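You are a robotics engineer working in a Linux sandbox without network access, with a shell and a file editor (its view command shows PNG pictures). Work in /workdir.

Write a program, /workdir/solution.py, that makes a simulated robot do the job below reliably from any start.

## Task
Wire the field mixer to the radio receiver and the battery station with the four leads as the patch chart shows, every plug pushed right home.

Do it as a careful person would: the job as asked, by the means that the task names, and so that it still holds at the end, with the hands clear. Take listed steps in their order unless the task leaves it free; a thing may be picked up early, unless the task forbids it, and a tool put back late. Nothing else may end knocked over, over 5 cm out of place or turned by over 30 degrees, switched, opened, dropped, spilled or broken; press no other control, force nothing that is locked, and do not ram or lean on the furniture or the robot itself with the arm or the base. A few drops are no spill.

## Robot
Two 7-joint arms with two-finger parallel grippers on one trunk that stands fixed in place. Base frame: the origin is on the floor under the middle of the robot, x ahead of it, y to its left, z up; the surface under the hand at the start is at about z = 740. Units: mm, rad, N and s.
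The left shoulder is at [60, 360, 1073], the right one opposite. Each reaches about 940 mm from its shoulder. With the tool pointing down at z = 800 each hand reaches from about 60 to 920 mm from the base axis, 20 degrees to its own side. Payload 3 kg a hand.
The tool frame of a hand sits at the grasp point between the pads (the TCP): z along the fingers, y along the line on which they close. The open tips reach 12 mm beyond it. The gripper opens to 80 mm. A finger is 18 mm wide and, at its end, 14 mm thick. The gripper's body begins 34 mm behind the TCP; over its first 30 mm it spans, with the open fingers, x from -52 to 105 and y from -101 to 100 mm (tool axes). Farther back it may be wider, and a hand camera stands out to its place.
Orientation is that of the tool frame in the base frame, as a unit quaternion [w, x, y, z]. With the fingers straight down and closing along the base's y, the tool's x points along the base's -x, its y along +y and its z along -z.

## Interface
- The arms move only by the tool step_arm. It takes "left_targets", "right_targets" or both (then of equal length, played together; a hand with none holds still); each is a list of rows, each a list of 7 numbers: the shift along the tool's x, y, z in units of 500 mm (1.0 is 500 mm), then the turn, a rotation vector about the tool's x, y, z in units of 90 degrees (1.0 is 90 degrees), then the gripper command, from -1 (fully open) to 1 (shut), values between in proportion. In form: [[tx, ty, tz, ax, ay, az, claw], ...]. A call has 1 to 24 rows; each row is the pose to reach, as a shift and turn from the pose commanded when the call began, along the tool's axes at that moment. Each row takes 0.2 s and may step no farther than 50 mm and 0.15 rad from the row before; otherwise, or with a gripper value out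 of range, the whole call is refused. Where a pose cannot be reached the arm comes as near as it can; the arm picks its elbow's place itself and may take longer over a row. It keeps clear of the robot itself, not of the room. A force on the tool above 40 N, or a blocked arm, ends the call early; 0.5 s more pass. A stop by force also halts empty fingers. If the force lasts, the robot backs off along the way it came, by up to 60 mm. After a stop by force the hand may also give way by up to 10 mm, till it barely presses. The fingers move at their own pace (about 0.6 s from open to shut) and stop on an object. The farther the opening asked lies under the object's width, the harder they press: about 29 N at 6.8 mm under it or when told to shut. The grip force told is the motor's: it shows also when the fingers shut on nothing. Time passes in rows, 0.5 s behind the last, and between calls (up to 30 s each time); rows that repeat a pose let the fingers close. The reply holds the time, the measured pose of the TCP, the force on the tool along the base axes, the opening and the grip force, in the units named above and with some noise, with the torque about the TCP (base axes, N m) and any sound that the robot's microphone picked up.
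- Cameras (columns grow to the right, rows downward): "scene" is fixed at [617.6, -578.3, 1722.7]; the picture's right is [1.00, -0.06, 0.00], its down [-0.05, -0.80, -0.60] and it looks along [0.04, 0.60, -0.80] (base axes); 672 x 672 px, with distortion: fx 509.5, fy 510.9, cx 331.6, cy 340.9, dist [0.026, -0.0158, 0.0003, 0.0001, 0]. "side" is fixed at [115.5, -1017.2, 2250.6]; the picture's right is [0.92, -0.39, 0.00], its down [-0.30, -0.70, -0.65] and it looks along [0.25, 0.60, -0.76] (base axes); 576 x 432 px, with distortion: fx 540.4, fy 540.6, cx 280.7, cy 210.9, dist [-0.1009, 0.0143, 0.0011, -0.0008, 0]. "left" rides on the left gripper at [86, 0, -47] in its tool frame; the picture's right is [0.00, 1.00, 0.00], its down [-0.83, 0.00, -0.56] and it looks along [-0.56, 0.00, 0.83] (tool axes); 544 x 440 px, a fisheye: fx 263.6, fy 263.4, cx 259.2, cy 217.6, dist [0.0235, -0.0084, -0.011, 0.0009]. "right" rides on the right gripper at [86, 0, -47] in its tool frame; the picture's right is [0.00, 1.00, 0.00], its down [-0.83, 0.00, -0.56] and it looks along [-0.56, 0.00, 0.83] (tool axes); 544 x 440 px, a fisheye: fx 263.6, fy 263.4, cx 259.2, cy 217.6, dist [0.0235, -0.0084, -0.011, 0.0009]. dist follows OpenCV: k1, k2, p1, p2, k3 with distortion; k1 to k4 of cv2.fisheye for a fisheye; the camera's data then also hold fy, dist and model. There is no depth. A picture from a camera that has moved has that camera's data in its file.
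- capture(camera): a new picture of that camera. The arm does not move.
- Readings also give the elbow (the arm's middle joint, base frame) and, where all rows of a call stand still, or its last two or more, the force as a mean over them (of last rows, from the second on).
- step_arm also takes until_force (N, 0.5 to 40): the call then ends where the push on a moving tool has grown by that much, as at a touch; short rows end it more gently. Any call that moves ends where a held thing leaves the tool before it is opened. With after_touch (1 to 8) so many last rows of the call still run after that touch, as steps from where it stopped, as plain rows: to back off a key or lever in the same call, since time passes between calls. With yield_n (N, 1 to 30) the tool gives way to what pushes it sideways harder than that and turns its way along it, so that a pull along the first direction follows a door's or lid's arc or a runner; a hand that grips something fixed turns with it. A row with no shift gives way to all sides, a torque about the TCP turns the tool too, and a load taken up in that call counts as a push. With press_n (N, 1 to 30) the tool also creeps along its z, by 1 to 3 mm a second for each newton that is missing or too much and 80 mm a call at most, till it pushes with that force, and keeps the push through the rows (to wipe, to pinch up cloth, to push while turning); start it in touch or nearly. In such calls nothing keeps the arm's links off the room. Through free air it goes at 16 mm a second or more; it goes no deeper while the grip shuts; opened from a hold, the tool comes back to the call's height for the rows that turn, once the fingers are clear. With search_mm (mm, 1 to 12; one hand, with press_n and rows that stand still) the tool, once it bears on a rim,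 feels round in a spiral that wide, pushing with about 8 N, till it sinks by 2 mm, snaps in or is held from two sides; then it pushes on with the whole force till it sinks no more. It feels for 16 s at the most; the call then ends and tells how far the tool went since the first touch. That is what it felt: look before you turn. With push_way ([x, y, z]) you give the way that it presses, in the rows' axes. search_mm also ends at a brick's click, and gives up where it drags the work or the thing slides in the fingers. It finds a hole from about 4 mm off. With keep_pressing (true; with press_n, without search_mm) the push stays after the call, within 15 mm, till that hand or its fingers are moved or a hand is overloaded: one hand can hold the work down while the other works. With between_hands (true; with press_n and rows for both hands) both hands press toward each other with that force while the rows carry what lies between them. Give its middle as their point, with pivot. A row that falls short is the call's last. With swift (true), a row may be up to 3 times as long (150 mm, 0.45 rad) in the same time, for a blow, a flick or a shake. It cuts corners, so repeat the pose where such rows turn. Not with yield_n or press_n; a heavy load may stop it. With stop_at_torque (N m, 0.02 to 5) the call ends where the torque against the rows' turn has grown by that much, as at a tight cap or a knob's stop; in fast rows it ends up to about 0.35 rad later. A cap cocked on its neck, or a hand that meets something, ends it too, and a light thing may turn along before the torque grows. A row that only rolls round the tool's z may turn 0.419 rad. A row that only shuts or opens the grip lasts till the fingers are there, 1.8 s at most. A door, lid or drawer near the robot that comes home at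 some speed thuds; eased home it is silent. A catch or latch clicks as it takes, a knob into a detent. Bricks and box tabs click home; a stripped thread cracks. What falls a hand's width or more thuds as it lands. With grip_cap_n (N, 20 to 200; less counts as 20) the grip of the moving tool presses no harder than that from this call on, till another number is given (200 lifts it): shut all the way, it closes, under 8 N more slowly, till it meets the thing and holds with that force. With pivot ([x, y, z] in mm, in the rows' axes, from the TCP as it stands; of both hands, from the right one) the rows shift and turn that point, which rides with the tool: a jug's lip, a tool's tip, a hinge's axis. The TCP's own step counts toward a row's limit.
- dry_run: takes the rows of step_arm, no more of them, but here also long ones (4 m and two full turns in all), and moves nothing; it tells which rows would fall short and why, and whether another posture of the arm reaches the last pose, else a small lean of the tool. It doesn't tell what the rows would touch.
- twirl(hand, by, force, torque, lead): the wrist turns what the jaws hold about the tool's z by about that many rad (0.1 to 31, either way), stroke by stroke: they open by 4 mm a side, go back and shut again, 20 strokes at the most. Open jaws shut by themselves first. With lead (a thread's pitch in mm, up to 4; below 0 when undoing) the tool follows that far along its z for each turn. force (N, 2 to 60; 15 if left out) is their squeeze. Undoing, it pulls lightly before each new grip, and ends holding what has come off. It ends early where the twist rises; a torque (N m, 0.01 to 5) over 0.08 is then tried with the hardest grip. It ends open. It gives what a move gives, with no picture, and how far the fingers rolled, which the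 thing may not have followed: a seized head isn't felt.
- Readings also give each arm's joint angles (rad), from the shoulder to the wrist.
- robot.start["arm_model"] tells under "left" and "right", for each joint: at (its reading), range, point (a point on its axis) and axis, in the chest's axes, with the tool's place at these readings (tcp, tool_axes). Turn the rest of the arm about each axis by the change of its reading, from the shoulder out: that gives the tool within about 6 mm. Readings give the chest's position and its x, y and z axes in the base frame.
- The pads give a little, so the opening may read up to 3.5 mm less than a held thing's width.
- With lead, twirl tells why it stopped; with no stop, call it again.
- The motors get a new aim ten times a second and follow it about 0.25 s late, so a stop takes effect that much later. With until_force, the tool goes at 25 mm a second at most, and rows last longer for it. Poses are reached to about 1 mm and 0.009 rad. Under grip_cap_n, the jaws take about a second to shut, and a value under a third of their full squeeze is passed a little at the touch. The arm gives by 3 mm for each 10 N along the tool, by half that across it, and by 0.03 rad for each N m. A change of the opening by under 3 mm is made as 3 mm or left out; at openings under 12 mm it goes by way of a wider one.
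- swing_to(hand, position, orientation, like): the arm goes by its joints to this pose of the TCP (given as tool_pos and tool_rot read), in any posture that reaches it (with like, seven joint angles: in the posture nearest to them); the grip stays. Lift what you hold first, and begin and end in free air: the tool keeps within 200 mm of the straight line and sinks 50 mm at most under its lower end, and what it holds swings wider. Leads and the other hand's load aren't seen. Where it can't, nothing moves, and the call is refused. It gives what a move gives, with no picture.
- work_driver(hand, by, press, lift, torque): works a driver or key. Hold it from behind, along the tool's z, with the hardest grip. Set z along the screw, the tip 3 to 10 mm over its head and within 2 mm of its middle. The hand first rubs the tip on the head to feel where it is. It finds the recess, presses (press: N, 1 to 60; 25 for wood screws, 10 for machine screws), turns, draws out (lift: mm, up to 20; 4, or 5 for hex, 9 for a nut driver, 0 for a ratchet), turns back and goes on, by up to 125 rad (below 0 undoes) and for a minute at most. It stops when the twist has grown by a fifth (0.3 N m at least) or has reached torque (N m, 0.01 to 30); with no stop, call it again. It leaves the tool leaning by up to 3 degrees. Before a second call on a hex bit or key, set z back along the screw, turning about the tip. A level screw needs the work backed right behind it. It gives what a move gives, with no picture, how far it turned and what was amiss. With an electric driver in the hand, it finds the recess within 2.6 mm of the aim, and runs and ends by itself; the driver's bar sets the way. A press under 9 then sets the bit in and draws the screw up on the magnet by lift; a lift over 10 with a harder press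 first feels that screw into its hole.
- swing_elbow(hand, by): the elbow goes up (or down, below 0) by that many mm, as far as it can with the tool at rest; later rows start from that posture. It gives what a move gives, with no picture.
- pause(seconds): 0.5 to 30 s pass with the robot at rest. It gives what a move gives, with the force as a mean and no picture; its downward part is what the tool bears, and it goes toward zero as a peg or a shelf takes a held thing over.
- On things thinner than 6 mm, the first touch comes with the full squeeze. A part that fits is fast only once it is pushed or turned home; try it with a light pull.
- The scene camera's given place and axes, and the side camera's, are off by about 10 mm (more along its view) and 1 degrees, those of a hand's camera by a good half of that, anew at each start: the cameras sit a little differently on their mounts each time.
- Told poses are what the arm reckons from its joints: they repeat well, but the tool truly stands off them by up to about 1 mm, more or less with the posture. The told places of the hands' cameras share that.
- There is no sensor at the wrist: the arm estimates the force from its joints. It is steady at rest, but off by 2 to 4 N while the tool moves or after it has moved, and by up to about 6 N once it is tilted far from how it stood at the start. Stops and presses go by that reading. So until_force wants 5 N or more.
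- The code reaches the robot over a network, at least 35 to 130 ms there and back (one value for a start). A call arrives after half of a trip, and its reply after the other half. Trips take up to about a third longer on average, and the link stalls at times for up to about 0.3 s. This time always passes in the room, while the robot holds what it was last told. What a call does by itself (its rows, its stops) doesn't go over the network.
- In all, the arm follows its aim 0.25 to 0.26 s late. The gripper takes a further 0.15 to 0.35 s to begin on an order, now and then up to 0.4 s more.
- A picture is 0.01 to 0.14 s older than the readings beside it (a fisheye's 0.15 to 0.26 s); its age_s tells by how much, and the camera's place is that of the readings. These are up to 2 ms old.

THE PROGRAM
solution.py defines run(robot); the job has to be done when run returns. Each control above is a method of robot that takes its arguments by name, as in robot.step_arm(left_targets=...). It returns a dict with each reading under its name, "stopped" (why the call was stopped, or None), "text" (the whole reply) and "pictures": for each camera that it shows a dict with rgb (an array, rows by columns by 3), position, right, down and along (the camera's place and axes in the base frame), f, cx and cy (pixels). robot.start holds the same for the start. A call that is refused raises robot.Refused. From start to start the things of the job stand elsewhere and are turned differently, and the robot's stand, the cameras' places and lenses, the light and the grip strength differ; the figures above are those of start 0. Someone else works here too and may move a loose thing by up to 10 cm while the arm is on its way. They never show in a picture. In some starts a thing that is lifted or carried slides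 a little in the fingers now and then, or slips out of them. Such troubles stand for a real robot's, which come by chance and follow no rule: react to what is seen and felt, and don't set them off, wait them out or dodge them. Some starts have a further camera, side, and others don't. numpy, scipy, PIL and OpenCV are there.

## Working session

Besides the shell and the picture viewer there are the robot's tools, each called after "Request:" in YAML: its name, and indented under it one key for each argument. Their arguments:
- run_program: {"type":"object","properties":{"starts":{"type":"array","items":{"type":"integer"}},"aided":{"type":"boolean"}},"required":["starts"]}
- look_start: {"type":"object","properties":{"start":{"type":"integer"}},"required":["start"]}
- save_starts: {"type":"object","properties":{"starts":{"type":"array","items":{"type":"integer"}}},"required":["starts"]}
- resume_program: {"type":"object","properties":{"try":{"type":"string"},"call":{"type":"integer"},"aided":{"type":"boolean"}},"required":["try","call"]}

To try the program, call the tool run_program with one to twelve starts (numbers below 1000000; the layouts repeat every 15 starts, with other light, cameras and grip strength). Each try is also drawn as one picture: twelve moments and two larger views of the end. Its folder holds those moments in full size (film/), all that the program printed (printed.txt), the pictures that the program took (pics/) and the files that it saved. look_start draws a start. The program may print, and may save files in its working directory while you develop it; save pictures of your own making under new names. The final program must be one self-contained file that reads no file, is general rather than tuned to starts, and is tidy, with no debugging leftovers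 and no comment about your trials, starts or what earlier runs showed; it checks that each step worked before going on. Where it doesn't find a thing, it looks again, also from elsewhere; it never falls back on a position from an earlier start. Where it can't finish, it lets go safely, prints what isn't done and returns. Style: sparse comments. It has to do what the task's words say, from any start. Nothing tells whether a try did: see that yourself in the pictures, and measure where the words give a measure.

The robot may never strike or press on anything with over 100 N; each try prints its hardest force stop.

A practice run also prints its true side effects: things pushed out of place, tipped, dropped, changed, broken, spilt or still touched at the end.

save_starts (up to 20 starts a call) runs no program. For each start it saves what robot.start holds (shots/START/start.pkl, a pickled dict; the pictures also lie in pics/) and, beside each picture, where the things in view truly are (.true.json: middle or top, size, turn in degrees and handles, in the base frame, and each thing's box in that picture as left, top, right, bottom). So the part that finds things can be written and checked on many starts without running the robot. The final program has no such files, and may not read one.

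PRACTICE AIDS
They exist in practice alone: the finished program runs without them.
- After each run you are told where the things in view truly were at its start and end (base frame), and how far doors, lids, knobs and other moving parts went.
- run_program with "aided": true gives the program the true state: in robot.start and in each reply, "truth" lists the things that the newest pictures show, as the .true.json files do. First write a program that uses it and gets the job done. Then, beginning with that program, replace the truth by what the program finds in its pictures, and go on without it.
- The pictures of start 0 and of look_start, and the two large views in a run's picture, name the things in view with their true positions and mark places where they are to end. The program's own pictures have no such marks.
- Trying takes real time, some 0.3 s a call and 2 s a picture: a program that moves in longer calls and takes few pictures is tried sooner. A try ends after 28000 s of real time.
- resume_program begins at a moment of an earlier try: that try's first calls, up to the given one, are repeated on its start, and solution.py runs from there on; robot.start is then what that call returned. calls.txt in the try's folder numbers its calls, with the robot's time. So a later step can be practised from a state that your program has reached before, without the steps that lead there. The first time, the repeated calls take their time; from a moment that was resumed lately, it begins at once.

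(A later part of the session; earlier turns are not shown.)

```bash
cd /workdir; cmp dev/final_2.py solution.py && echo same; wc -l dev/p/*.py; cat dev/p/50_job.py
```

```text
same
   64 dev/p/00_dbg.py
  280 dev/p/10_base.py
  160 dev/p/20_rings.py
   46 dev/p/30_chart.py
  152 dev/p/40_plugs.py
  578 dev/p/50_job.py
 1280 total
class Job:
    def __init__(self, robot):
        self.left, self.right = Arm(robot, "left"), Arm(robot, "right")
        self.mishaps = (Setback, robot.Refused)
        self.board, self.devices, self.wiring = None, {}, {}
        self.gaps, self.snaps, self.misses = {}, collections.Counter(), collections.Counter()
        self.clues, self.turned = {}, set()
        self.setbacks = 0

    @property
    def table(self):
        return self.board.place[2] - SOCKET_HEIGHT if self.board else TABLE

    def surface(self, point):
        if point is None:
            return self.table
        left, out = self.board.local(point)
        return self.table + BOARD_THICKNESS * (abs(left) < 400 and -110 < out < 181)

    def spot(self, left, out, height):
        return self.board.point(left, out, height - SOCKET_HEIGHT)

    def socket(self, end, out=0.0, up=0.0):
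        return self.devices[end[0]].point(SOCKETS[end[0]][end[1]], out, up)

    def colour_of(self, end):
        return next(colour for colour, ends in self.wiring.items() if end in ends)

    def partner(self, end):
        return next(other for other in self.wiring[self.colour_of(end)] if other != end)

    def left_of(self, end):
        return self.board.local(self.socket(end))[0]

    def side_of(self, end):
        """1 if the socket lies to the left of its partner, else -1."""
        return np.sign(self.left_of(end) - self.left_of(self.partner(end)))

    def is_home(self, end):
        return end in self.gaps and (self.gaps[end] < HOME_GAP or self.gaps[end] < 3 and self.snaps[end] > 1)

    def other(self, arm):
        return self.right if arm is self.left else self.left

    def arm_for(self, end):
        return self.right if end[0] == "station" else self.left

    def variation(self):
        """A number that changes with each setback, so that a new try differs from the last."""
        return (0, 1, -1)[self.setbacks % 3]

    def travel(self, arm, pose, **options):
        """Goes up, across and down to the pose, with the other arm out of the way."""
        if self.other(arm).pose[2] < 1040 or abs(self.other(arm).pose[1]) < 450:
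            self.park(self.other(arm))
        self.hop(arm, pose, **options)

    def hop(self, arm, pose, **options):
        height = max(TRAVEL_HEIGHT, min(arm.pose[2], pose[2]))
        start, end = (arm.within_reach(pose_at([*p[:2], max(p[2], height)], *p[3:])) for p in (arm.pose, pose))
        if np.linalg.norm(start[:3] - arm.pose[:3]) > 15:
            arm.go(start)
        arm.swing(end)
        arm.go(pose, **options)

    def park(self, arm):
        self.hop(arm, pose_at([480, 680 if arm is self.left else -500, 1050], 0))

    def survey(self):
        """Finds the devices, checks both hand cameras against their sockets and reads the chart."""
        left, right = self.left, self.right
        left.width = 0
        lookout = [500 - 40 * abs(self.variation()), 250 + 60 * self.variation(), TRAVEL_HEIGHT]
        self.travel(left, pose_at(lookout, 0, 20), settle=2)
        mixer = Device("mixer", [700, 250, TABLE + SOCKET_HEIGHT, 0])
        mixer.match(ring_spots(left.look("panel"), mixer.place[2]), 500)
        self.devices = {"mixer": mixer}
        for name in ("receiver", "station"):
            self.devices[name] = Device(name, [*mixer.point(DEVICE_OFFSETS[name]), mixer.heading])
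        receiver, station = self.devices["receiver"], self.devices["station"]
        left.go(pose_at(receiver.point(-40, 190 + 30 * self.variation(), 130), receiver.heading, 15), settle=2)
        receiver.match(ring_spots(left.look("panel"), receiver.place[2]), 150)
        calibrate(left, [mixer, receiver], 100)
        self.board = Device("mixer", mixer.place)
        left.width = 0
        left.go(pose_at(mixer.point(0, 100, 200), mixer.heading, 20))
        for sideways, out, lean in ((0, -20, 36), (50, 0, 32), (-50, 0, 40), (0, 50, 36)):
            left.go(pose_at(mixer.point(sideways, out, 230), mixer.heading, lean), settle=2)
            wiring = read_chart(left.look("chart"), mixer)
            if wiring:
                break
        else:
            raise Setback("the patch chart could not be read")
        left.go(pose_at(mixer.point(0, 100, 230), mixer.heading))
        self.travel(right, pose_at(station.point(0, 200 + 30 * self.variation(), 130), station.heading, 20), settle=2)
        station.match(ring_spots(right.look("panel"), station.place[2]), 150)
        calibrate(right, [station, Device("mixer", mixer.place)], 20)
        self.wiring = wiring

    def loose_plugs(self, view, colour):
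        """The plugs of that colour that lie in view, without those that sit in sockets."""
        eye, found = view.frame()[0], []
        seated = [self.socket(end, self.gaps[end] + BARREL / 2) - eye
                  for end in self.wiring[colour] if end in self.gaps]
        for plug in spot_plugs(view, colour, self.surface):
            middle = plug.point(-BARREL / 2)
            left, out = self.board.local(middle)
            ray = (middle - eye) / np.linalg.norm(middle - eye)
            if (out > 10 or abs(left) > 370) and all(np.linalg.norm(np.cross(ray, s)) > 22 for s in seated):
                found.append(plug)
        log("plugs", colour, [(p.place[:4].round(), round(float(p.score), 2)) for p in found])  #DBG
        return found

    def find(self, colour, end):
        """Looks for the lead's loose plugs, first where they should be, then all over the table."""
        own = self.arm_for(end)
        clue = self.clues.get(colour, (own, LOOKOUTS[own is self.right]))
        lookouts = sorted(LOOKOUTS, key=lambda point: np.linalg.norm(np.subtract(point, clue[1][:2])))
        for k, (arm, point) in enumerate([clue] + [(self.left if p[1] > 0 else self.right, p) for p in lookouts]):
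            arm.width = 0
            pose = pose_at([*point[:2], self.table + (230 if k else 260)], 30 * self.variation() * (k > 0), -5)
            self.travel(arm, arm.within_reach(pose), settle=1)
            plugs = self.loose_plugs(arm.look("find " + colour), colour)
            if plugs:
                self.clues[colour] = arm, point
                return plugs
        self.inspect_lead(colour)
        raise Setback(f"no loose {colour} plug is in sight")

    def grasp_pose(self, arm, plug):
        """The hand takes a plug in line with it, or a little askew where that clears a device."""
        point = plug.point(-GRIP_BACK)
        point[2] = self.surface(point) + fingertip_drop(LEAN)
        poses = [pose_at(point, arm.nearest_heading(point, plug.heading + turn), LEAN) for turn in (0, 9, -9, 18, -18)]
        return next((pose for pose in poses if not self.cramped(pose)), poses[0])

    def spare_for(self, arm, plug):
        return arm.spare_reach(self.grasp_pose(arm, plug)) - 12

    def cramped(self, grasp):
        """Whether the gripper's body would come down on a device."""
        body = np.array(list(itertools.product(np.linspace(-52, 105, 5), np.linspace(-101, 101, 5), [-34])))
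        places = [self.board.local(point) for point in grasp[:3] + body @ attitude(grasp).T]
        return any(-340 < left < 355 and -105 < out < 5 for left, out in places)

    def leaves_untwisted(self, arm, plug, end):
        """Whether the wrist can turn the plug to its socket the way round that bends the lead into a plain U."""
        bend = 120 * self.side_of(end)
        return abs(self.grasp_pose(arm, plug)[3] - bend - wrap(plug.heading - bend)) < 25

    def look_closer(self, arm, plug):
        """Goes over the plug and measures it, following it if it lies elsewhere by now."""
        for _ in range(3):
            grasp = self.grasp_pose(arm, plug)
            above = arm.within_reach(pose_at(grasp[:3] + way(grasp[3]) * 25 + UP * 62, grasp[3]), 5)
            if self.board.local(above)[1] < 110 and abs(self.board.local(above)[0]) < 420:
                above = shifted(above, UP * 25)
            self.travel(arm, above, settle=3)
            view = arm.look("above")
            seen = self.loose_plugs(view, plug.colour)
            if not seen:
                break
            nearest = min(seen, key=lambda p: np.linalg.norm(p.place[:3] - plug.place[:3]))
            change = nearest.place - plug.place
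            moved = np.linalg.norm(change[:3]) > 20 or abs(wrap(change[3])) > 30
            plug, _ = fit_plug(view, nearest, np.array([5, 5, 0.01, 10, 0.01]))
            log("closer", plug.place, _, moved, true_offset(plug))  #DBG
            if not moved:
                return plug
        raise Setback(f"the {plug.colour} plug is no longer there")

    def pick(self, arm, plug):
        arm.width = 2 * plug.kind.radius + (14 if self.misses[plug.colour] < 2 else 8)
        plug = self.look_closer(arm, plug)
        grasp = self.grasp_pose(arm, plug)
        if arm.spare_reach(grasp) < 5:
            raise Setback(f"the {plug.colour} plug is out of reach")
        if self.cramped(grasp):
            raise Setback(f"the {plug.colour} plug lies too close to a device")
        arm.width += 0.3 * abs(wrap(grasp[3] - plug.heading))
        clearance = arm.lower(grasp)
        arm.grip(0)
        ahead = np.linalg.norm(plug.place[:2] - arm.pose[:2])
        below = clearance + fingertip_drop(LEAN) - plug.kind.radius
        arm.held = Plug(plug.colour, [ahead, 0, -below, 0, 0])
        log("held0", arm.held.place, arm.opening, arm.spare_reach(grasp))  #DBG
        self.check_grip(arm)
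        inward = way(heading_of(self.spot(0, 150, 0) - arm.pose[:3]))
        arm.go(shifted(arm.pose, UP * 15), arm.within_reach(shifted(arm.pose, UP * 50 + inward * 10), 5), step=15)
        self.check_grip(arm)
        self.misses[plug.colour] = 0

    def check_grip(self, arm):
        if not -4 < arm.opening - 2 * arm.held.kind.radius < 0.5:
            raise Setback(f"the {arm.held.colour} plug is not in the fingers")

    def check_hold(self, arm, view):
        """Allows for a small slide in the fingers and gives up on a large one."""
        self.check_grip(arm)
        held, pin = arm.held, arm.held.kind.pin
        seen, share, best = None, 0, -np.inf
        for up, pitch in itertools.product((0, 4, -4, 8), (0, 10, -10, 20)):
            guess = Plug(held.colour, held.place + [0, 0, up, 0, pitch]).carried(IN_HAND, arm.pose)
            plug, found = fit_plug(view, guess, np.array([0.01, 0.7, 2, 1, 5]), sides=False)
            barrel, boot = tints(view, plug)
            score = found - 2 * boot / (barrel.max() + 0.02)
            if score > best + 0.15:
                seen, share, best = plug.carried(arm.pose, IN_HAND), found, score
        rise, tilt = seen.point(pin)[2] - held.point(pin)[2], seen.place[4] - held.place[4] - 1
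        log("held", seen.place, "share", share, "rise", rise, "tilt", tilt, arm.opening, true_offset(arm.holding()))  #DBG
        if share < 0.55 or abs(seen.place[4]) > 8 or not -11.5 < seen.place[2] < -2:
            raise Setback(f"the {held.colour} plug has slid in the fingers")
        if abs(rise - 0.8) > 1.8 or abs(tilt) > 3:
            held.place[[2, 4]] = seen.place[2] - 0.5, seen.place[4] - 1

    def rake(self, arm, plug):
        """Draws a plug that lies too far out towards the arm with the shut fingers."""
        middle = plug.point(-BARREL / 2)
        inward = way(heading_of(arm.shoulder - middle))
        for lean, behind in ((-25, 18), (-35, 22)):
            start = pose_at(middle - inward * behind, arm.nearest_heading(middle, heading_of(inward)), lean)
            start[2] = self.surface(middle) + fingertip_drop(lean)
            log("rake", start, arm.spare_reach(start), self.spare_for(arm, plug))  #DBG
            if arm.spare_reach(start) > 0:
                break
        else:
            raise Setback(f"the {plug.colour} plug is out of reach")
        arm.width = 0
        self.travel(arm, shifted(start, UP * 40))
        arm.lower(start)
        arm.move(shifted(arm.pose, UP + inward * (40 - self.spare_for(arm, plug))), step=6, until_force=12)
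        arm.go(shifted(arm.pose, UP * 8 - inward * 6), shifted(arm.pose, UP * 60), step=15)
        self.misses[plug.colour] = 0

    def drag(self, arm, plug):
        """Slides a plug along its length under one fingertip, to part it from whatever lies against it."""
        arm.width, strokes = 30, []
        plug = self.look_closer(arm, plug)
        top = plug.point(-BARREL / 2) + UP * (plug.kind.radius + fingertip_drop(0))
        for turn, side, forth in itertools.product((0, 90, -90), (1, -1), (1, -1)):
            heading = arm.nearest_heading(top, plug.heading + turn)
            start = pose_at(top + way(heading + 90) * side * (arm.width + FINGER) / 2, heading)
            end = shifted(start, way(plug.heading) * forth * (plug.kind.pin + 45))
            if not any(self.cramped(pose) or arm.spare_reach(pose) < 5 for pose in (start, end)):
                strokes.append((arm.spare_reach(end) - abs(turn), start, end))
        if not strokes:
            raise Setback(f"the {plug.colour} plug is hemmed in")
        _, start, end = max(strokes, key=lambda stroke: stroke[0])
        log("drag", plug.place, start, end)  #DBG
        self.travel(arm, shifted(start, UP * 40))
        clearance = arm.lower(start)
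        pressed = shifted(arm.pose, -UP * (clearance + 2))
        arm.move(pressed, pressed + end - start, step=4)
        log("dragged", arm.exerted())  #DBG
        arm.go(shifted(arm.pose, UP * 60), step=15)

    def way_out(self, arm):
        """Poses that lift the hand and, from beside a device, bring it round to the front."""
        back = max(0, 120 - self.board.local(arm.pose)[1])
        lifted = shifted(arm.pose, UP * max(0, self.table + 110 + min(back, 80) - arm.pose[2]))
        return [arm.within_reach(pose, 5) for pose in (lifted, shifted(lifted, -way(self.board.heading) * back))]

    def spread(self, arm, end):
        """Lifts the lead clear of the others and trails its second plug onto the table before the mixer."""
        heading, side = self.board.heading, self.side_of(end)
        arm.go(arm.within_reach(pose_at([*arm.pose[:2], self.table + 500], arm.pose[3], LEAN), 25), step=35, eased=True)
        outside(arm, "hang")  #DBG
        over = self.spot(self.left_of(end) - 215 * side, 215 + 20 * abs(self.variation()), 500)
        over = arm.within_reach(pose_at(over, heading, LEAN), 25)
        arm.go(over, step=30, eased=True, settle=3)
        fault(arm, "over")  #DBG
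        self.check_grip(arm)
        self.clues[arm.held.colour] = arm, over[:3] - way(heading) * 70
        # Touching down slowly stills the swinging plug; the arc then tips it over along the table's edge.
        touch, across = shifted(over, UP * (1.7 * arm.held.kind.pin - 110)), way(heading + 90) * side
        arm.go(shifted(touch, UP * 32), step=20)
        arm.go(touch, step=2)
        arc = shifted(touch, across * 130 - UP * 30), shifted(touch, across * 250 - UP * 110)
        arm.go(*arc, self.panel_pose(end), step=20)
        outside(arm, "laid"); log("laid", true_plugs(arm.held.colour), over[:3])  #DBG

    def put_down(self, arm, end):
        """Lays the held plug on the table before its socket, where both hands reach it."""
        side, colour = self.side_of(end), arm.held.colour
        front = self.spot(self.left_of(end) - 20 * side, 240, fingertip_drop(LEAN))
        heading = arm.nearest_heading(front, self.board.heading + 40 * side)
        pose = arm.within_reach(pose_at(front - way(heading) * GRIP_BACK, heading, LEAN))
        self.clues[colour] = self.arm_for(end), pose[:3]
        arm.go(*self.way_out(arm), shifted(pose, UP * 95), step=25)
        arm.go(shifted(pose, UP * 6), step=15, settle=1)
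        self.let_go(arm)

    def let_go(self, arm):
        arm.grip(24)
        arm.held = None
        arm.back_off(35)

    def panel_pose(self, end):
        """From here the hand sees the device's sockets, past a held plug and its cable."""
        device = self.devices[end[0]]
        left = SOCKETS[end[0]][end[1]] - (20 if end[0] == "mixer" else 35) * np.sign(SOCKETS[end[0]][end[1]])
        return pose_at(device.point(left + 12 * self.variation(), 170, 100), device.heading, 20)

    def find_hole(self, arm, end):
        """Brings the held plug before its socket and measures where the socket's hole is."""
        device = self.devices[end[0]]
        arm.go(*self.way_out(arm), self.panel_pose(end), step=25, settle=2)
        fault(arm, "panel")  #DBG
        if abs(arm.joints[2]) > 25:
            arm.raise_elbow()
        self.check_grip(arm)
        sightings = device.relocate(arm.look("panel"))
        log("dev", device.place, len(sightings), true_device(device))  #DBG
        for up in (-8, 0, -14):
            arm.go(arm.pose_for(self.socket(end, 64, up), device.heading), step=25, settle=3)
            fault(arm, "aim")  #DBG
            view = arm.look("aim")
            self.check_hold(arm, view)
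            pixel = find_ring(view, self.socket(end), way(device.heading + 90), 6)
            if pixel is not None:
                device.refit(sightings + device.sightings(view, 6))
                return device.on_face(view, pixel)
        raise Setback(f"the {end[0]}'s socket {end[1]} is not in sight")

    def insert(self, arm, end):
        device, pin = self.devices[end[0]], arm.held.kind.pin
        hole = self.find_hole(arm, end)
        log("hole", hole, hole - self.socket(end), device.place)  #DBG
        hole = hole + MISAIM.pop(end, 0)  #DBG
        inward = way(device.heading)
        arm.go(arm.pose_for(hole - inward * (pin + 12), device.heading), step=20)
        arm.go(arm.pose_for(hole - inward * (pin + 4), device.heading), step=3, settle=2)
        arm.tare, arm.snapped = arm.force, False
        fault(arm, "rim")  #DBG
        if not self.enter(arm, end, hole):
            arm.look("rim")  #DBG
            arm.move(arm.pose, arm.pose, press_n=7, search_mm=4, push_way=(attitude(arm.pose).T @ inward).tolist())
            log("search", arm.text[-300:])  #DBG
            if not self.enter(arm, end, hole):
                raise Setback(f"the {arm.held.colour} plug missed its socket")
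        self.gaps[end] = pin / 2
        deep = self.standing_out(arm, end, hole) < pin - 4.5
        self.work_home(arm, end, hole)
        self.leave(arm, end, arm.snapped or deep)

    def standing_out(self, arm, end, hole):
        return (hole - arm.holding().place[:3]) @ way(self.devices[end[0]].heading)

    def enter(self, arm, end, hole):
        """Pushes the held plug straight ahead till it meets something; tells whether its pin is in the hole."""
        heading, pin = self.devices[end[0]].heading, arm.held.kind.pin
        for _ in range(round(pin / 2) + 6):
            if arm.exerted() @ way(heading) > PUSH - 2 or self.standing_out(arm, end, hole) < 0.4 * pin:
                break
            arm.press(heading, [0])
            self.check_grip(arm)
            log("push", self.standing_out(arm, end, hole), arm.exerted(), (arm.aim - arm.pose)[:3], (arm.stopped or "")[:60])  #DBG
        return self.standing_out(arm, end, hole) < pin - 2.5

    def work_home(self, arm, end, hole):
        """Wiggles the gripped plug under a growing push till it snaps in, goes no deeper or turns the device."""
        device, start = self.devices[end[0]], arm.pose
        shoved = np.linalg.norm(device.point() - self.board.point(DEVICE_OFFSETS[device.name])) > 25
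        heading, gaps, push = device.heading, [], PUSH + 1
        for _ in range(16):
            snapped = arm.snapped
            arm.press(heading, WIGGLE, PUSH if snapped or shoved else push)
            self.check_grip(arm)
            gaps.append(self.standing_out(arm, end, hole))
            force = arm.exerted() @ way(heading)
            if force > 6.5:
                push = min(push + 0.8, FIRM_PUSH)
            log("push twist", gaps[-1], arm.exerted(), (arm.aim - arm.pose)[:3], "snap" in arm.text, (arm.stopped or "")[:60])  #DBG
            still = snapped or len(gaps) > 6 and gaps[-7] - gaps[-1] < 3.5 and gaps[-2] - gaps[-1] < 0.8
            veered = abs((arm.pose - start)[:3] @ way(heading + 90)) > 2.8
            if still and force > PUSH - 3 or veered or arm.stopped or gaps[-1] < -6:
                break
        self.snaps[end] += arm.snapped
        log("twisted", len(gaps), gaps[-1], arm.snapped)  #DBG

    def leave(self, arm, end, secure):
        """Lets go of a plug in its socket, or takes it out again if it may be jammed askew in the socket's mouth."""
        if not secure:
            self.draw_out(arm, end)
            raise Setback(f"the {arm.held.colour} plug would not go home")
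        eased = arm.pose_for(arm.holding().point(0.5), self.devices[end[0]].heading)
        arm.play(arm.path(arm.aim, eased) + [eased])
        self.let_go(arm)

    def draw_out(self, arm, end):
        heading = self.devices[end[0]].heading
        self.gaps[end] = arm.held.kind.pin / 2
        for _ in range(22):
            if self.standing_out(arm, end, self.socket(end)) < arm.held.kind.pin + 4:
                arm.press(heading, WIGGLE, -PUSH)
                self.check_grip(arm)
                log("push pull", self.standing_out(arm, end, self.socket(end)), arm.exerted(), (arm.aim - arm.pose)[:3])  #DBG
        if not arm.move(shifted(arm.pose, way(heading) * -40), step=4, until_force=8):
            raise Setback(f"the {arm.held.colour} plug would not come out of its socket")
        del self.gaps[end]

    def take_hold(self, arm, end):
        """Grips a plug that droops out of its socket and sets it level."""
        colour, gap, heading = self.colour_of(end), self.gaps[end], self.devices[end[0]].heading
        front = self.socket(end, gap)
        grasp = arm.pose_for(front, heading, held=Plug(colour, [GRIP_BACK, 0, -4, 0, 0]))
        arm.width = 26
        arm.go(shifted(grasp, -30 * attitude(grasp)[:, 2]), step=20, settle=1)
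        arm.go(grasp, step=6, settle=2)
        arm.tare, arm.snapped = arm.force, False
        arm.grip(0)
        plug = Plug(colour, [*self.socket(end), heading, 14 / max(KINDS[colour].pin - gap, 3)])
        plug.place[:3] = plug.point(-gap)
        arm.held = plug.carried(arm.pose, IN_HAND)
        self.check_grip(arm)
        arm.play([arm.pose_for(front, heading)] * 3)
        arm.look("regrip"); log("levelled", arm.exerted(), true_offset(arm.holding()))  #DBG

    def push_home(self, end):
        """Looks at a plug in its socket and, if it stands out, works it further in."""
        arm = self.arm_for(end)
        self.inspect([end])
        if end in self.gaps and not self.is_home(end):
            self.take_hold(arm, end)
            self.work_home(arm, end, self.socket(end))
            self.leave(arm, end, arm.snapped or arm.held.kind.pin > 20)

    def lay_afresh(self, end):
        """Draws a plug out of its socket again, to lift the lead's other plug out of an awkward place."""
        arm = self.arm_for(end)
        self.inspect([end])
        if end in self.gaps:
            self.take_hold(arm, end)
            self.draw_out(arm, end)
            arm.go(self.panel_pose(end), step=20)
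            self.spread(arm, end)
            self.insert(arm, end)

    def inspect(self, ends):
        """Measures how far the plugs stand out of these neighbouring sockets."""
        arm, device = self.arm_for(ends[0]), self.devices[ends[0][0]]
        left = np.mean([SOCKETS[name][socket] for name, socket in ends])
        for attempt, (sideways, out, up) in enumerate(CHECK_SPOTS):
            if attempt:
                self.travel(arm, arm.within_reach(self.panel_pose(ends[0])), settle=2)
                device.relocate(arm.look("panel"))
            pose = arm.within_reach(pose_at(device.point(left + sideways, out, up), device.heading, 18))
            arm.width = 26
            if np.linalg.norm(arm.pose[:3] - pose[:3]) < 70:
                arm.go(pose, settle=3)
            else:
                self.travel(arm, pose, settle=3)
            view = arm.look("check")
            sightings = device.sightings(view, 14)
            if len(sightings) < 2:
                continue
            device.refit(sightings)
            holes = {u: device.on_face(view, pixel) for _, u, pixel in sightings}
            gaps = {end: measure_gap(view, self.colour_of(end), holes.get(SOCKETS[end[0]][end[1]], self.socket(end)),
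                                     device.heading) for end in ends}
            log("dev", device.place, len(sightings), true_device(device))  #DBG
            if None not in gaps.values() or attempt:
                self.gaps = {end: gap for end, gap in {**self.gaps, **gaps}.items() if gap is not None}
                return
        raise Setback(f"the {device.name}'s sockets are not in sight")

    def inspect_lead(self, colour):
        for end in self.wiring[colour]:
            self.inspect([end])

    def inspect_all(self):
        for name, sockets in SOCKETS.items():
            for side in (1, -1) if name == "mixer" else (0,):
                ends = [end for ends in self.wiring.values() for end in ends
                        if end[0] == name and sockets[end[1]] * side >= 0]
                if ends:
                    self.inspect(ends)

    def advance(self, end):
        """Takes the next step towards getting a plug home in that socket."""
        if end in self.gaps:
            return self.push_home(end)
        arm, colour = self.arm_for(end), self.colour_of(end)
        helper, first = self.other(arm), self.partner(end) not in self.gaps
        if not first and fault(None, "afresh"): self.misses[colour] = 2  #DBG
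        if self.misses[colour] >= 2 and not first:
            self.misses[colour] = 0
            return self.lay_afresh(self.partner(end))
        self.misses[colour] += 1
        plugs = sorted(self.find(colour, end), key=lambda p: -self.spare_for(arm, p))
        plug = plugs[(self.misses[colour] - 1) % len(plugs)]
        awkward = not (first or colour in self.turned or self.leaves_untwisted(arm, plug, end))
        nearer = max((arm, helper), key=lambda a: self.spare_for(a, plug))
        if self.misses[colour] % 3 == 0 and self.spare_for(nearer, plug) > 0:
            self.drag(nearer, plug)
        elif self.spare_for(helper, plug) > 0 and (
                self.spare_for(arm, plug) < 0 or awkward and self.leaves_untwisted(helper, plug, end)):
            self.pick(helper, plug)
            self.put_down(helper, end)
            self.turned.add(colour)
        elif self.spare_for(arm, plug) < 0:
            self.rake(nearer, plug)
        else:
            self.pick(arm, plug)
            if first:
                self.spread(arm, end)
            self.insert(arm, end)

    def recover(self):
        """Empties the hands and lifts them."""
        for arm in (self.left, self.right):
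            try:
                if arm.held and arm.opening <= 1.5:
                    self.clues[arm.held.colour] = arm, arm.pose[:3] - way(arm.pose[3]) * 40
                elif arm.held:
                    self.set_aside(arm)
            except self.mishaps as mishap:
                print(f"Setback: {mishap}.")
            if arm.held or arm.pose[2] < self.table + 110:
                arm.held = None
                arm.grip(24)
                arm.move(arm.within_reach(shifted(arm.pose, UP * 70), 0), step=15)

    def set_aside(self, arm):
        """Lays the held plug down, unless it sits in a socket."""
        ends = self.wiring[arm.held.colour]
        end = min(ends, key=lambda end: np.linalg.norm(self.socket(end) - arm.pose[:3]))
        near = np.linalg.norm(self.socket(end) - arm.pose[:3]) < 100
        if near and end in self.gaps:
            return self.let_go(arm)
        if near and arm.pose[2] > self.table + 35:
            arm.move(shifted(arm.pose, way(arm.pose[3]) * -50), step=10)
        self.put_down(arm, next((e for e in self.missing() if e in ends and e not in self.gaps), end))

    def attempt(self, step, *arguments):
        snapshot(self, step.__name__, arguments)  #DBG
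        try:
            step(*arguments)
            return True
        except self.mishaps as mishap:
            print(f"Setback: {mishap}.")
            log("SETBACK", mishap); outside(self.left, "setback")  #DBG
            self.setbacks += 1
            self.recover()
            return False

    def missing(self):
        """The sockets that still want a plug home, in the order of work."""
        order = [sorted(self.wiring[colour], key=lambda end: end[0] == "mixer") for colour in KINDS if self.wiring]
        return [end for ends in order for end in ends if not self.is_home(end)]

    def wire(self):
        tries = collections.Counter()
        while max(self.left.time, self.right.time) < TIME_LIMIT:
            ends = [end for end in self.missing() if tries[end] < 10]
            if not ends:
                break
            tries[ends[0]] += 1
            self.attempt(self.advance, ends[0])


def run(robot):
    job = Job(robot)
    job = restore(job)  #DBG
    for _ in range(5):
        if not job.wiring:
            job.attempt(job.survey)
    for _ in range(3 if job.wiring else 0):
        job.wire()
        if job.attempt(job.inspect_all) and not job.missing():
            break
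    for arm in (job.left, job.right):
        job.attempt(job.park, arm)
    if not job.wiring:
        print("Not done: the devices or the patch chart could not be made out, so no lead is plugged in.")
    for device, socket in job.missing():
        print(f"Not done: the {job.colour_of((device, socket))} plug is not home in the {device}'s socket {socket}.")
    outside(job.left, "end")  #DBG
```

```bash
cd /workdir/dev; cat p/10_base.py; cat tail_y.py; cat mkst3.py; cat p/00_dbg.py
```

```text
"""Wires the field mixer to the radio receiver and the battery station as the patch chart shows.

Lengths are in mm and angles in degrees. A pose is (x, y, z, heading, lean, roll): heading is the
way a held plug points, lean tips the hand back from it, and roll turns the hand about it.
"""
import collections
import itertools

import cv2
import numpy as np
from scipy import ndimage
from scipy.optimize import least_squares
from scipy.spatial.transform import Rotation

UP = np.array([0.0, 0.0, 1.0])
FLIP = np.diag([-1.0, 1.0, -1.0])
TABLE = 740.0
BOARD_THICKNESS = 11.0
SOCKET_HEIGHT = 51.0
RING_RADIUS, RING_SCORE = 10.6, 0.2

# Sockets from left to right, as on the chart, each with its offset from the middle of the face.
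SOCKETS = {
    "receiver": {"A": 35.0, "B": -35.0},
    "mixer": {"IN 1": 100.0, "IN 2": 60.0, "IN 3": 20.0, "IN 4": -20.0, "TC": -60.0, "DC": -100.0},
    "station": {"TC": 35.0, "DC": -35.0},
}
DEVICE_OFFSETS = {"receiver": 260.0, "mixer": 0.0, "station": -250.0}

# Mixes are weights of red, green and blue that are all high on that colour alone.
Kind = collections.namedtuple("Kind", "radius pin_radius pin mixes")
KINDS = {
    "white": Kind(6.0, 2.75, 10.0, ((0.0, 0.0, 0.6), (0.6, 0.0, 0.0))),
    "yellow": Kind(6.0, 1.75, 14.0, ((-0.8, 1.7, -0.9), (0.0, 1.0, -1.0))),
    "blue": Kind(7.0, 3.2, 30.0, ((0.0, -2.2, 2.2), (-1.8, 0.0, 1.8))),
    "red": Kind(7.0, 3.2, 30.0, ((1.7, -4.25, 2.55), (1.9, -1.9, 0.0))),
}
BARREL, BOOT_RADIUS = 30.0, 3.5
HOME_GAP = 1.8
# Twisting lets a plug slip past its socket's spring under a push (N) too light to shove the device.
PUSH, FIRM_PUSH, WIGGLE = 10.5, 15.5, (5, 0, -5, 0) * 3

LEAN = 8.0
FINGER, GRIP_BACK = 14.0, 22.0
IN_HAND = np.array([0.0, 0.0, 0.0, 0.0, LEAN, 0.0])
TRAVEL_HEIGHT = 960.0
TIME_LIMIT = 2700.0
CHECK_SPOTS = ((0, 35, 75), (20, 50, 75), (-20, 45, 60))
LOOKOUTS = ((520, 720), (690, -310), (480, 420), (480, 130), (480, -80), (430, -330), (720, 700), (380, 750))


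class Setback(Exception):
    """A step did not work out."""


def way(heading):
    return np.array([np.cos(np.radians(heading)), np.sin(np.radians(heading)), 0.0])


def heading_of(vector):
    return np.degrees(np.arctan2(vector[1], vector[0]))


def wrap(angle):
    return (angle + 180.0) % 360.0 - 180.0


def pose_at(point, heading, lean=0.0, roll=0.0):
    return np.array([*point, heading, lean, roll], float)


def shifted(pose, shift):
    return pose + [*shift, 0, 0, 0]


def fingertip_drop(lean):
    """How far the fingers' lowest corner lies under the TCP."""
    return 12 * np.cos(np.radians(lean)) + 9 * abs(np.sin(np.radians(lean)))


def camera_axes(picture):
    u, _, v = np.linalg.svd(np.array([picture["right"], picture["down"], picture["along"]]).T)
    return u @ v


def attitude(pose):
    return Rotation.from_euler("ZYX", [pose[3], -pose[4], pose[5]], degrees=True).as_matrix() @ FLIP


class View:
    """A hand camera's picture; mount holds the camera's shift from the TCP and a correction of its axes."""

    def __init__(self, picture, mount, white, pose):
        self.picture, self.mount, self.pose = picture, mount, pose
        self.rgb = (picture["rgb"] / white).astype(np.float32)
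        self.gray = self.rgb.mean(2)
        self.told = camera_axes(picture)

    def frame(self, mount=None):
        mount = self.mount if mount is None else mount
        return self.pose[:3] + self.told @ mount[:3], self.told @ Rotation.from_rotvec(mount[3:]).as_matrix()

    def project(self, points, mount=None):
        eye, axes = self.frame(mount)
        q, lens = (points - eye) @ axes, self.picture
        r = np.hypot(q[..., 0], q[..., 1]) + 1e-9
        angle = np.arctan2(r, q[..., 2])
        near = np.minimum(angle, 1.25) ** 2
        gain = angle * (1 + sum(k * near ** (i + 1) for i, k in enumerate(lens["dist"]))) / r
        return np.stack([lens["f"] * gain * q[..., 0] + lens["cx"], lens["fy"] * gain * q[..., 1] + lens["cy"]], -1)

    def amount(self, colour):
        return np.maximum((self.rgb @ np.float32(KINDS[colour].mixes).T).min(2), 0)

    def sample(self, image, points):
        return cv2.remap(image, self.project(points).astype(np.float32), None, cv2.INTER_CUBIC)


class Arm:
    def __init__(self, robot, name):
        self.robot, self.name = robot, name
        self.side = 1 if name == "left" else -1
        self.shoulder = np.array(robot.start["arm_model"][name]["point"][0]) + robot.start["chest position"]
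        self.aim, self.held, self.tare, self.snapped = np.zeros(6), None, np.zeros(3), False
        self.read(robot.start)
        self.aim, self.width = self.pose, min(80.0, self.opening)
        picture = robot.start["pictures"][name]
        self.told_mount = np.r_[camera_axes(picture).T @ (picture["position"] - self.pose[:3]), 0, 0, 0]
        self.mount, self.white = self.told_mount.copy(), np.full(3, 105.0)

    def read(self, reply):
        w, *xyz = reply[self.name + "_tool_rot"]
        turn = Rotation.from_matrix(Rotation.from_quat([*xyz, w]).as_matrix() @ FLIP)
        heading, pitch, roll = turn.as_euler("ZYX", degrees=True)
        self.pose = pose_at(reply[self.name + "_tool_pos"], self.aim[3] + wrap(heading - self.aim[3]), -pitch, roll)
        self.force = np.array(reply[self.name + "_ft_force"], float)
        self.joints = np.degrees(reply[self.name + "_joint angles"])
        self.opening, self.time = reply[self.name + "_opening"], reply["t"]
        self.stopped = reply.get("stopped")
        self.text = reply.get("text", "")  #DBG
        self.snapped |= "snap" in reply.get("text", "")
        log_read(self, reply)  #DBG

    def play(self, poses, **options):
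        """Runs through the poses from the last aim on; tells whether it got to the end."""
        for first in range(0, len(poses), 24):
            part, axes = poses[first:first + 24], attitude(self.aim)
            rows = [[*(axes.T @ (pose[:3] - self.aim[:3]) / 500),
                     *(Rotation.from_matrix(axes.T @ attitude(pose)).as_rotvec() / (np.pi / 2)),
                     1 - self.width / 40] for pose in part]
            reply = self.robot.step_arm(**{self.name + "_targets": np.array(rows).tolist()}, **options)
            self.aim = (self.aim + part[-1]) / 2 if reply["stopped"] else part[-1]
            self.read(reply)
            if self.stopped or "press_n" in options:
                self.aim = self.pose
            if self.stopped:
                return False
        return True

    def path(self, start, end, step=45.0, eased=False):
        change = end - start
        count = max(1, np.linalg.norm(change[:3]) / step, np.abs(change[3:]).sum() / 8)
        share = np.linspace(0, 1, int(np.ceil(count * (np.pi / 2 if eased else 1))) + 1)[1:]
        if eased:
            share = (1 - np.cos(np.pi * share)) / 2
        return [start + change * s for s in share]

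    def move(self, *poses, step=45.0, eased=False, settle=0, **options):
        """Moves through free air, from the measured pose on."""
        self.aim = self.pose
        rows = []
        for start, end in zip((self.aim, *poses), poses):
            rows += self.path(start, end, step, eased)
        return self.play(rows + rows[-1:] * settle, **options)

    def go(self, *poses, **options):
        if not self.move(*poses, **options):
            raise Setback(f"the {self.name} hand was stopped: {self.stopped}")
        if np.linalg.norm(self.pose[:3] - poses[-1][:3]) > 12 or abs(self.pose[3] - poses[-1][3]) > 8:
            raise Setback(f"the {self.name} hand fell short")

    def swing(self, pose):
        """Goes to a pose in free air by the joints, with the elbow up; straight moves alone let it wander off."""
        bearing = heading_of(pose[:3] - self.shoulder)
        like = np.radians([-self.side * bearing, 20, 0, 115, 0, 50, self.side * (pose[3] - bearing)])
        turn = np.roll(Rotation.from_matrix(attitude(pose)).as_quat(), 1)
        try:
            reply = self.robot.swing_to(hand=self.name, position=pose[:3].tolist(), orientation=turn.tolist(),
                                        like=like.tolist())
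        except self.robot.Refused as refusal:  #DBG
            log("swing refused", refusal); return self.go(pose)  #DBG
        except self.robot.Refused:
            return self.go(pose)
        self.aim = pose
        self.read(reply)
        if self.stopped:
            raise Setback(f"the {self.name} hand was stopped: {self.stopped}")

    def raise_elbow(self):
        self.read(self.robot.swing_elbow(hand=self.name, by=300))

    def grip(self, width):
        self.width = width
        self.play([self.aim])

    def lower(self, pose):
        """Feels its way down till the fingertips touch what lies under the pose, then eases them off it."""
        self.go(shifted(pose, UP * 22), settle=1)
        if not any(self.move(shifted(pose, UP * 5), step=4, until_force=8) for _ in range(2)):
            raise Setback(f"something is under the {self.name} hand's fingers")
        if np.linalg.norm(self.pose[:2] - pose[:2]) > 4:
            raise Setback(f"the {self.name} hand fell short")
        self.tare = self.force
        for depth in (-2, 0.5, 3, 5.5, 8):
            deeper = shifted(pose, -UP * depth)
            self.play(self.path(self.aim, deeper, step=0.55) + [deeper] * 2)
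            log("push down", depth, self.pose[2] - pose[2], self.exerted())  #DBG
            if self.stopped or self.exerted()[2] < -4 and self.pose[2] - self.aim[2] > 1.3:
                break
        touch = self.pose[2] - pose[2]
        self.play([shifted(pose, UP * (touch + 1.2))] * 2)
        log("lower", touch, self.pose - pose, self.force, (self.stopped or "")[:70])  #DBG
        return self.pose[2] - pose[2] - touch

    def exerted(self):
        return self.tare - self.force

    def press(self, heading, twists, push=PUSH):
        """Steps the held plug towards that push along the heading, through the twists, easing any side load."""
        along, exerted = way(heading), self.exerted()
        aside = along * (exerted @ along) - exerted
        aside *= (abs(exerted @ along) > 3.5) * np.clip(1 - 1 / (np.linalg.norm(aside) + 1e-9), 0, 1)
        step = along * np.clip((push - exerted @ along) / 3.5, -3, 2.5) + np.clip(aside / 4, -1, 1)
        front = self.held.carried(IN_HAND, self.aim).place[:3]
        shares = np.linspace(0, 1, len(twists) + 1)[1:]
        rows = [self.pose_for(front + step * share, heading, twist) for share, twist in zip(shares, twists)]
        return self.play(rows + rows[-1:] * 2)

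    def back_off(self, distance):
        """Draws the fingers back along their length."""
        self.go(shifted(self.pose, -distance * attitude(self.pose)[:, 2]), step=15)

    def spare_reach(self, pose):
        """How much farther from or nearer to the shoulder the wrist could go at that pose."""
        axis = attitude(pose)[:, 2]
        wrist = pose[:3] - 207 * axis - self.shoulder
        outward = wrist - axis * (wrist @ axis)
        distance = np.linalg.norm(wrist - 88 * outward / np.linalg.norm(outward))
        return min(719 - distance, distance - 218)

    def within_reach(self, pose, spare=15):
        offset = pose[:3] - self.shoulder
        step = way(heading_of(offset)) * (4 if np.linalg.norm(offset[:2]) < 450 else -4)
        for _ in range(100):
            if self.spare_reach(pose) < spare:
                pose = shifted(pose, step)
        return pose

    def nearest_heading(self, point, heading):
        """The heading, or the nearest to it, that the wrist can turn to at that point."""
        middle = heading_of(point - self.shoulder) - 45 * self.side
        return middle + np.clip(wrap(heading - middle), -155, 155)

    def pose_for(self, front, heading, twist=0.0, held=None):
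        """The pose that holds the plug level with the front of its barrel at that point."""
        held = held or self.held
        turn = Rotation.from_euler("ZX", [heading, twist], degrees=True).as_matrix() @ held.axes.T
        yaw, pitch, roll = Rotation.from_matrix(turn @ attitude(IN_HAND) @ FLIP).as_euler("ZYX", degrees=True)
        return pose_at(front - turn @ held.place[:3], heading + wrap(yaw - heading), -pitch, roll)

    def holding(self):
        """The held plug as it stands now."""
        return self.held.carried(IN_HAND, self.pose)

    def look(self, tag=""):
        reply = self.robot.capture(camera=self.name)
        log_picture(self, reply, tag)  #DBG
        return View(reply["pictures"][self.name], self.mount, self.white, self.pose)


def run(robot):
    job = restore(Job(robot))
    end=('station','TC')
    for _ in range(8):
        if end not in job.gaps: job.attempt(job.advance,end)
    job.inspect([end]); print(job.gaps)
from rep import *
import collections
d='../runs/050_start520220'
a,mixer,rec=cal_left(d)
r=FakeArm(d,'right',[39,42,44,47,49,52,54,57,59])
st=Device('station',[*mixer.point(-250),mixer.heading]); st.match(ring_spots(r.look(),st.place[2]),150); calibrate(r,[st,Device('mixer',mixer.place)],20)
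arm=lambda a:dict(mount=a.mount,told_mount=a.told_mount,white=a.white,aim=np.zeros(6),width=24,held=None)
wiring={'red':[('receiver','A'),('mixer','IN 1')],'blue':[('receiver','B'),('mixer','IN 3')],'yellow':[('mixer','TC'),('station','TC')],'white':[('mixer','DC'),('station','DC')]}
with open(d+'/state.pk','wb') as f:
  for call in (int(x) for x in sys.argv[1:]):
    pickle.dump(dict(call=call,left=arm(a),right=arm(r),board=mixer.place.copy(),devices=dict(mixer=mixer.place,receiver=rec.place,station=st.place),clues={},
      rest=dict(wiring=wiring,gaps={('station','DC'):0.,('mixer','DC'):0.},snaps=collections.Counter(),misses=collections.Counter(),turned=set(),setbacks=0)),f)
import pickle as _pk, time as _tm, numpy as _np
_np.set_printoptions(precision=2, suppress=True, linewidth=220)
_LOG=[]; _F=None; _CALLS=[0]; TRUTH={}
def log(*a):
    global _F
    if _F is None: _F=open('dbg.txt','w')
    _F.write('# '+' '.join((f'{x:.2f}' if isinstance(x,(float,_np.floating)) else str(x)) for x in a)+'\n'); _F.flush()
def log_read(arm,reply):
    global _F
    if _F is None: _F=open('dbg.txt','w')
    ex=[l[:110] for l in reply.get('text','').split('\n') if l and not l.startswith(('t:','stops so far','left_','right_','chest','left joints','right joints'))]
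    _F.write(f"t {reply.get('t')} {arm.name[0]} {arm.pose} e{(arm.pose-arm.aim)[:3]} F{arm.force} op {arm.opening} q{_np.degrees(reply[arm.name+'_joint angles']).round().astype(int).tolist()} {ex or ''}\n"); _F.flush()
def log_picture(arm,reply,tag,cam=None):
    cam=cam or arm.name
    TRUTH['now']=reply.get('truth')
    e=dict(tag=tag,cam=cam,pic=reply['pictures'][cam],pose=arm.pose.copy(),mount=arm.mount.copy(),white=arm.white.copy(),truth=reply.get('truth'),opening=arm.opening)
    with open('log.pk','ab') as f: _pk.dump(e,f)
    _LOG.append(tag); log('pic',len(_LOG)-1,tag,cam)
def outside(arm,tag,cam='scene'):
    log_picture(arm,arm.robot.capture(camera=cam),tag,cam)
def truth(name):
    return [t for t in (TRUTH.get('now') or []) if t['name']==name]
def _plugs(colour): return truth(colour+' plug')
def true_plugs(colour): return [(t['centre'],t['tilt']) for t in _plugs(colour)]
def true_offset(plug):
    mid=plug.point((plug.kind.pin-40)/2)
    return [((_np.array(t['centre'])-mid)@plug.axes,t['tilt']) for t in _plugs(plug.colour) if _np.linalg.norm(t['centre']-mid)<30]
_FULL={'mixer':('field mixer',48.3),'receiver':('radio receiver',47.2),'station':('battery station',49.2)}
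def true_device(d):
    return [(_np.array(t['centre'])-way(t['yaw']+90)*_FULL[d.name][1])[:2].round(1).tolist()+[t['yaw']+90] for t in truth(_FULL[d.name][0])]
def true_gap(colour,hole):
    return [round(float(hole[0]-t['centre'][0]+(KINDS[colour].pin-40)/2),1) for t in _plugs(colour) if _np.linalg.norm(t['centre']-hole)<45]
MISAIM={}; CAP=dict(setbacks=16,time=2000); SEED=0
FAULTS={}; FAULT_LEFT=[0]; _RNG=[None]; CLEAN=[]
def fault(arm,site):
    if FAULT_LEFT[0]>0 and _RNG[0].random()<FAULTS.get(site,0):
        FAULT_LEFT[0]-=1; log('FAULT',site,arm and arm.held.colour); print('FAULT',site,arm and arm.held.colour)
        if arm: arm.grip(30); arm.grip(0)
        return True
RESUME=None
class _Count:
    def __init__(s,r): s._r=r; s.start=r.start; s.Refused=r.Refused
    def __getattr__(s,n):
        f=getattr(s._r,n)
        def g(*a,**k): _CALLS[0]+=1; return f(*a,**k)
        return g
def snapshot(job,name,args):
    log('=====',name,[a for a in args if isinstance(a,(str,tuple))],'call',_CALLS[0])
    arm=lambda a:dict(mount=a.mount,told_mount=a.told_mount,white=a.white,aim=a.aim,width=a.width,held=a.held and (a.held.colour,a.held.place))
    d=dict(call=_CALLS[0],left=arm(job.left),right=arm(job.right),board=job.board and job.board.place,devices={n:d.place for n,d in job.devices.items()},
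           clues={c:(a.name,p) for c,(a,p) in job.clues.items()},rest={k:v for k,v in vars(job).items() if k not in('left','right','board','devices','clues','mishaps')})
    with open('state.pk','ab') as f: _pk.dump(d,f)
    if job.setbacks>=CAP['setbacks'] or max(job.left.time,job.right.time)>CAP['time']: print('debug cap'); raise SystemExit
def restore(job):
    _RNG[0]=_np.random.default_rng(int(abs(job.left.pose[:3]).sum()*10)+SEED)
    if any(abs(job.left.pose[0]-x)+abs(job.left.pose[1]-y)<0.7 for x,y in CLEAN): FAULT_LEFT[0]=0
    job.left.robot=job.right.robot=_Count(job.left.robot)
    if RESUME:
        d=_pk.loads(RESUME); _CALLS[0]=d['call']
        for a in (job.left,job.right):
            vars(a).update(d[a.name]); a.held=a.held and Plug(*a.held); a.read(a.robot.start); a.aim=a.pose
        job.board=None if d['board'] is None else Device('mixer',d['board']); job.devices={n:Device(n,p) for n,p in d['devices'].items()}
        job.clues={c:(getattr(job,a),p) for c,(a,p) in d['clues'].items()}; vars(job).update(d['rest'])
    return job
```

```bash
cd /workdir; ls -d */ | tail -8; ls */ | tail -5; ls -d runs/051* tries/051* 2>/dev/null; cat dev/u.py
```

```text
dev/
pics/
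runs/
shots/
start0/
8
9

start0/:
pics
runs/051_start520220
import pickle,glob,cv2,numpy as np,sys
sys.path.insert(0,'/workdir/dev')
import lib
from lib import *
lib.log=lambda *a:print('#',*[(f'{x:.2f}' if isinstance(x,(float,np.floating)) else x) for x in a])
def load(run):
    a=str(run).split(':'); d=glob.glob(f'/workdir/runs/{int(a[0]):03d}_start{a[1] if a[1:] else "*"}')[0]; out=[]
    with open(d+'/log.pk','rb') as f:
        while True:
            try: out.append(pickle.load(f))
            except EOFError: break
    return out
def V(e,mount=None,white=None): return View(e['pic'],(e['mount'] if abs(e['mount'][2])>40 else e['mount']+[0,-44.3,-87.2,0,0,0]) if mount is None else mount,e.get('white',1.) if white is None else white,e['pose'])
def T(e,name): return [t for t in e['truth'] or [] if t['name']==name]
def sheet(ims,cols,path='/workdir/dev/a.png',labels=None):
    h=max(i.shape[0] for i in ims); w=max(i.shape[1] for i in ims); out=[]
    for k,i in enumerate(ims):
        i=np.clip(i,0,255).astype(np.uint8)
        if i.ndim==2: i=np.dstack([i]*3)
        o=np.zeros((h,w,3),np.uint8); o[:i.shape[0],:i.shape[1]]=i
        if labels: cv2.putText(o,str(labels[k]),(4,16),0,.55,(0,255,0),1,cv2.LINE_AA)
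        out.append(o)
    while len(out)%cols: out.append(out[0]*0)
    cv2.imwrite(path,np.vstack([np.hstack(out[k:k+cols]) for k in range(0,len(out),cols)])[:,:,::-1])
def pic(e,sc=1):
    im=e['pic']['rgb']
    if e['cam'] in('left','right'): im=im[::-1,::-1]
    k=sc*544/im.shape[1] if e['cam'] in('left','right') else sc*440/im.shape[0]
    return cv2.resize(im,None,fx=k,fy=k,interpolation=cv2.INTER_AREA if k<1 else cv2.INTER_CUBIC)
if __name__=='__main__':
    L=load(sys.argv[1]); sc=float(sys.argv[2]); cols=int(sys.argv[3]); ids=[]
    for a in sys.argv[4:]:
        if a.isdigit(): ids.append(int(a))
        elif '-' in a and a[0].isdigit(): ids+=range(int(a.split('-')[0]),min(len(L),int(a.split('-')[1])+1))
        else: ids+=[i for i,e in enumerate(L) if e['tag'].startswith(a)]
    sheet([pic(L[i],sc) for i in ids],cols,labels=[f"{i} {L[i]['tag']}" for i in ids])
```

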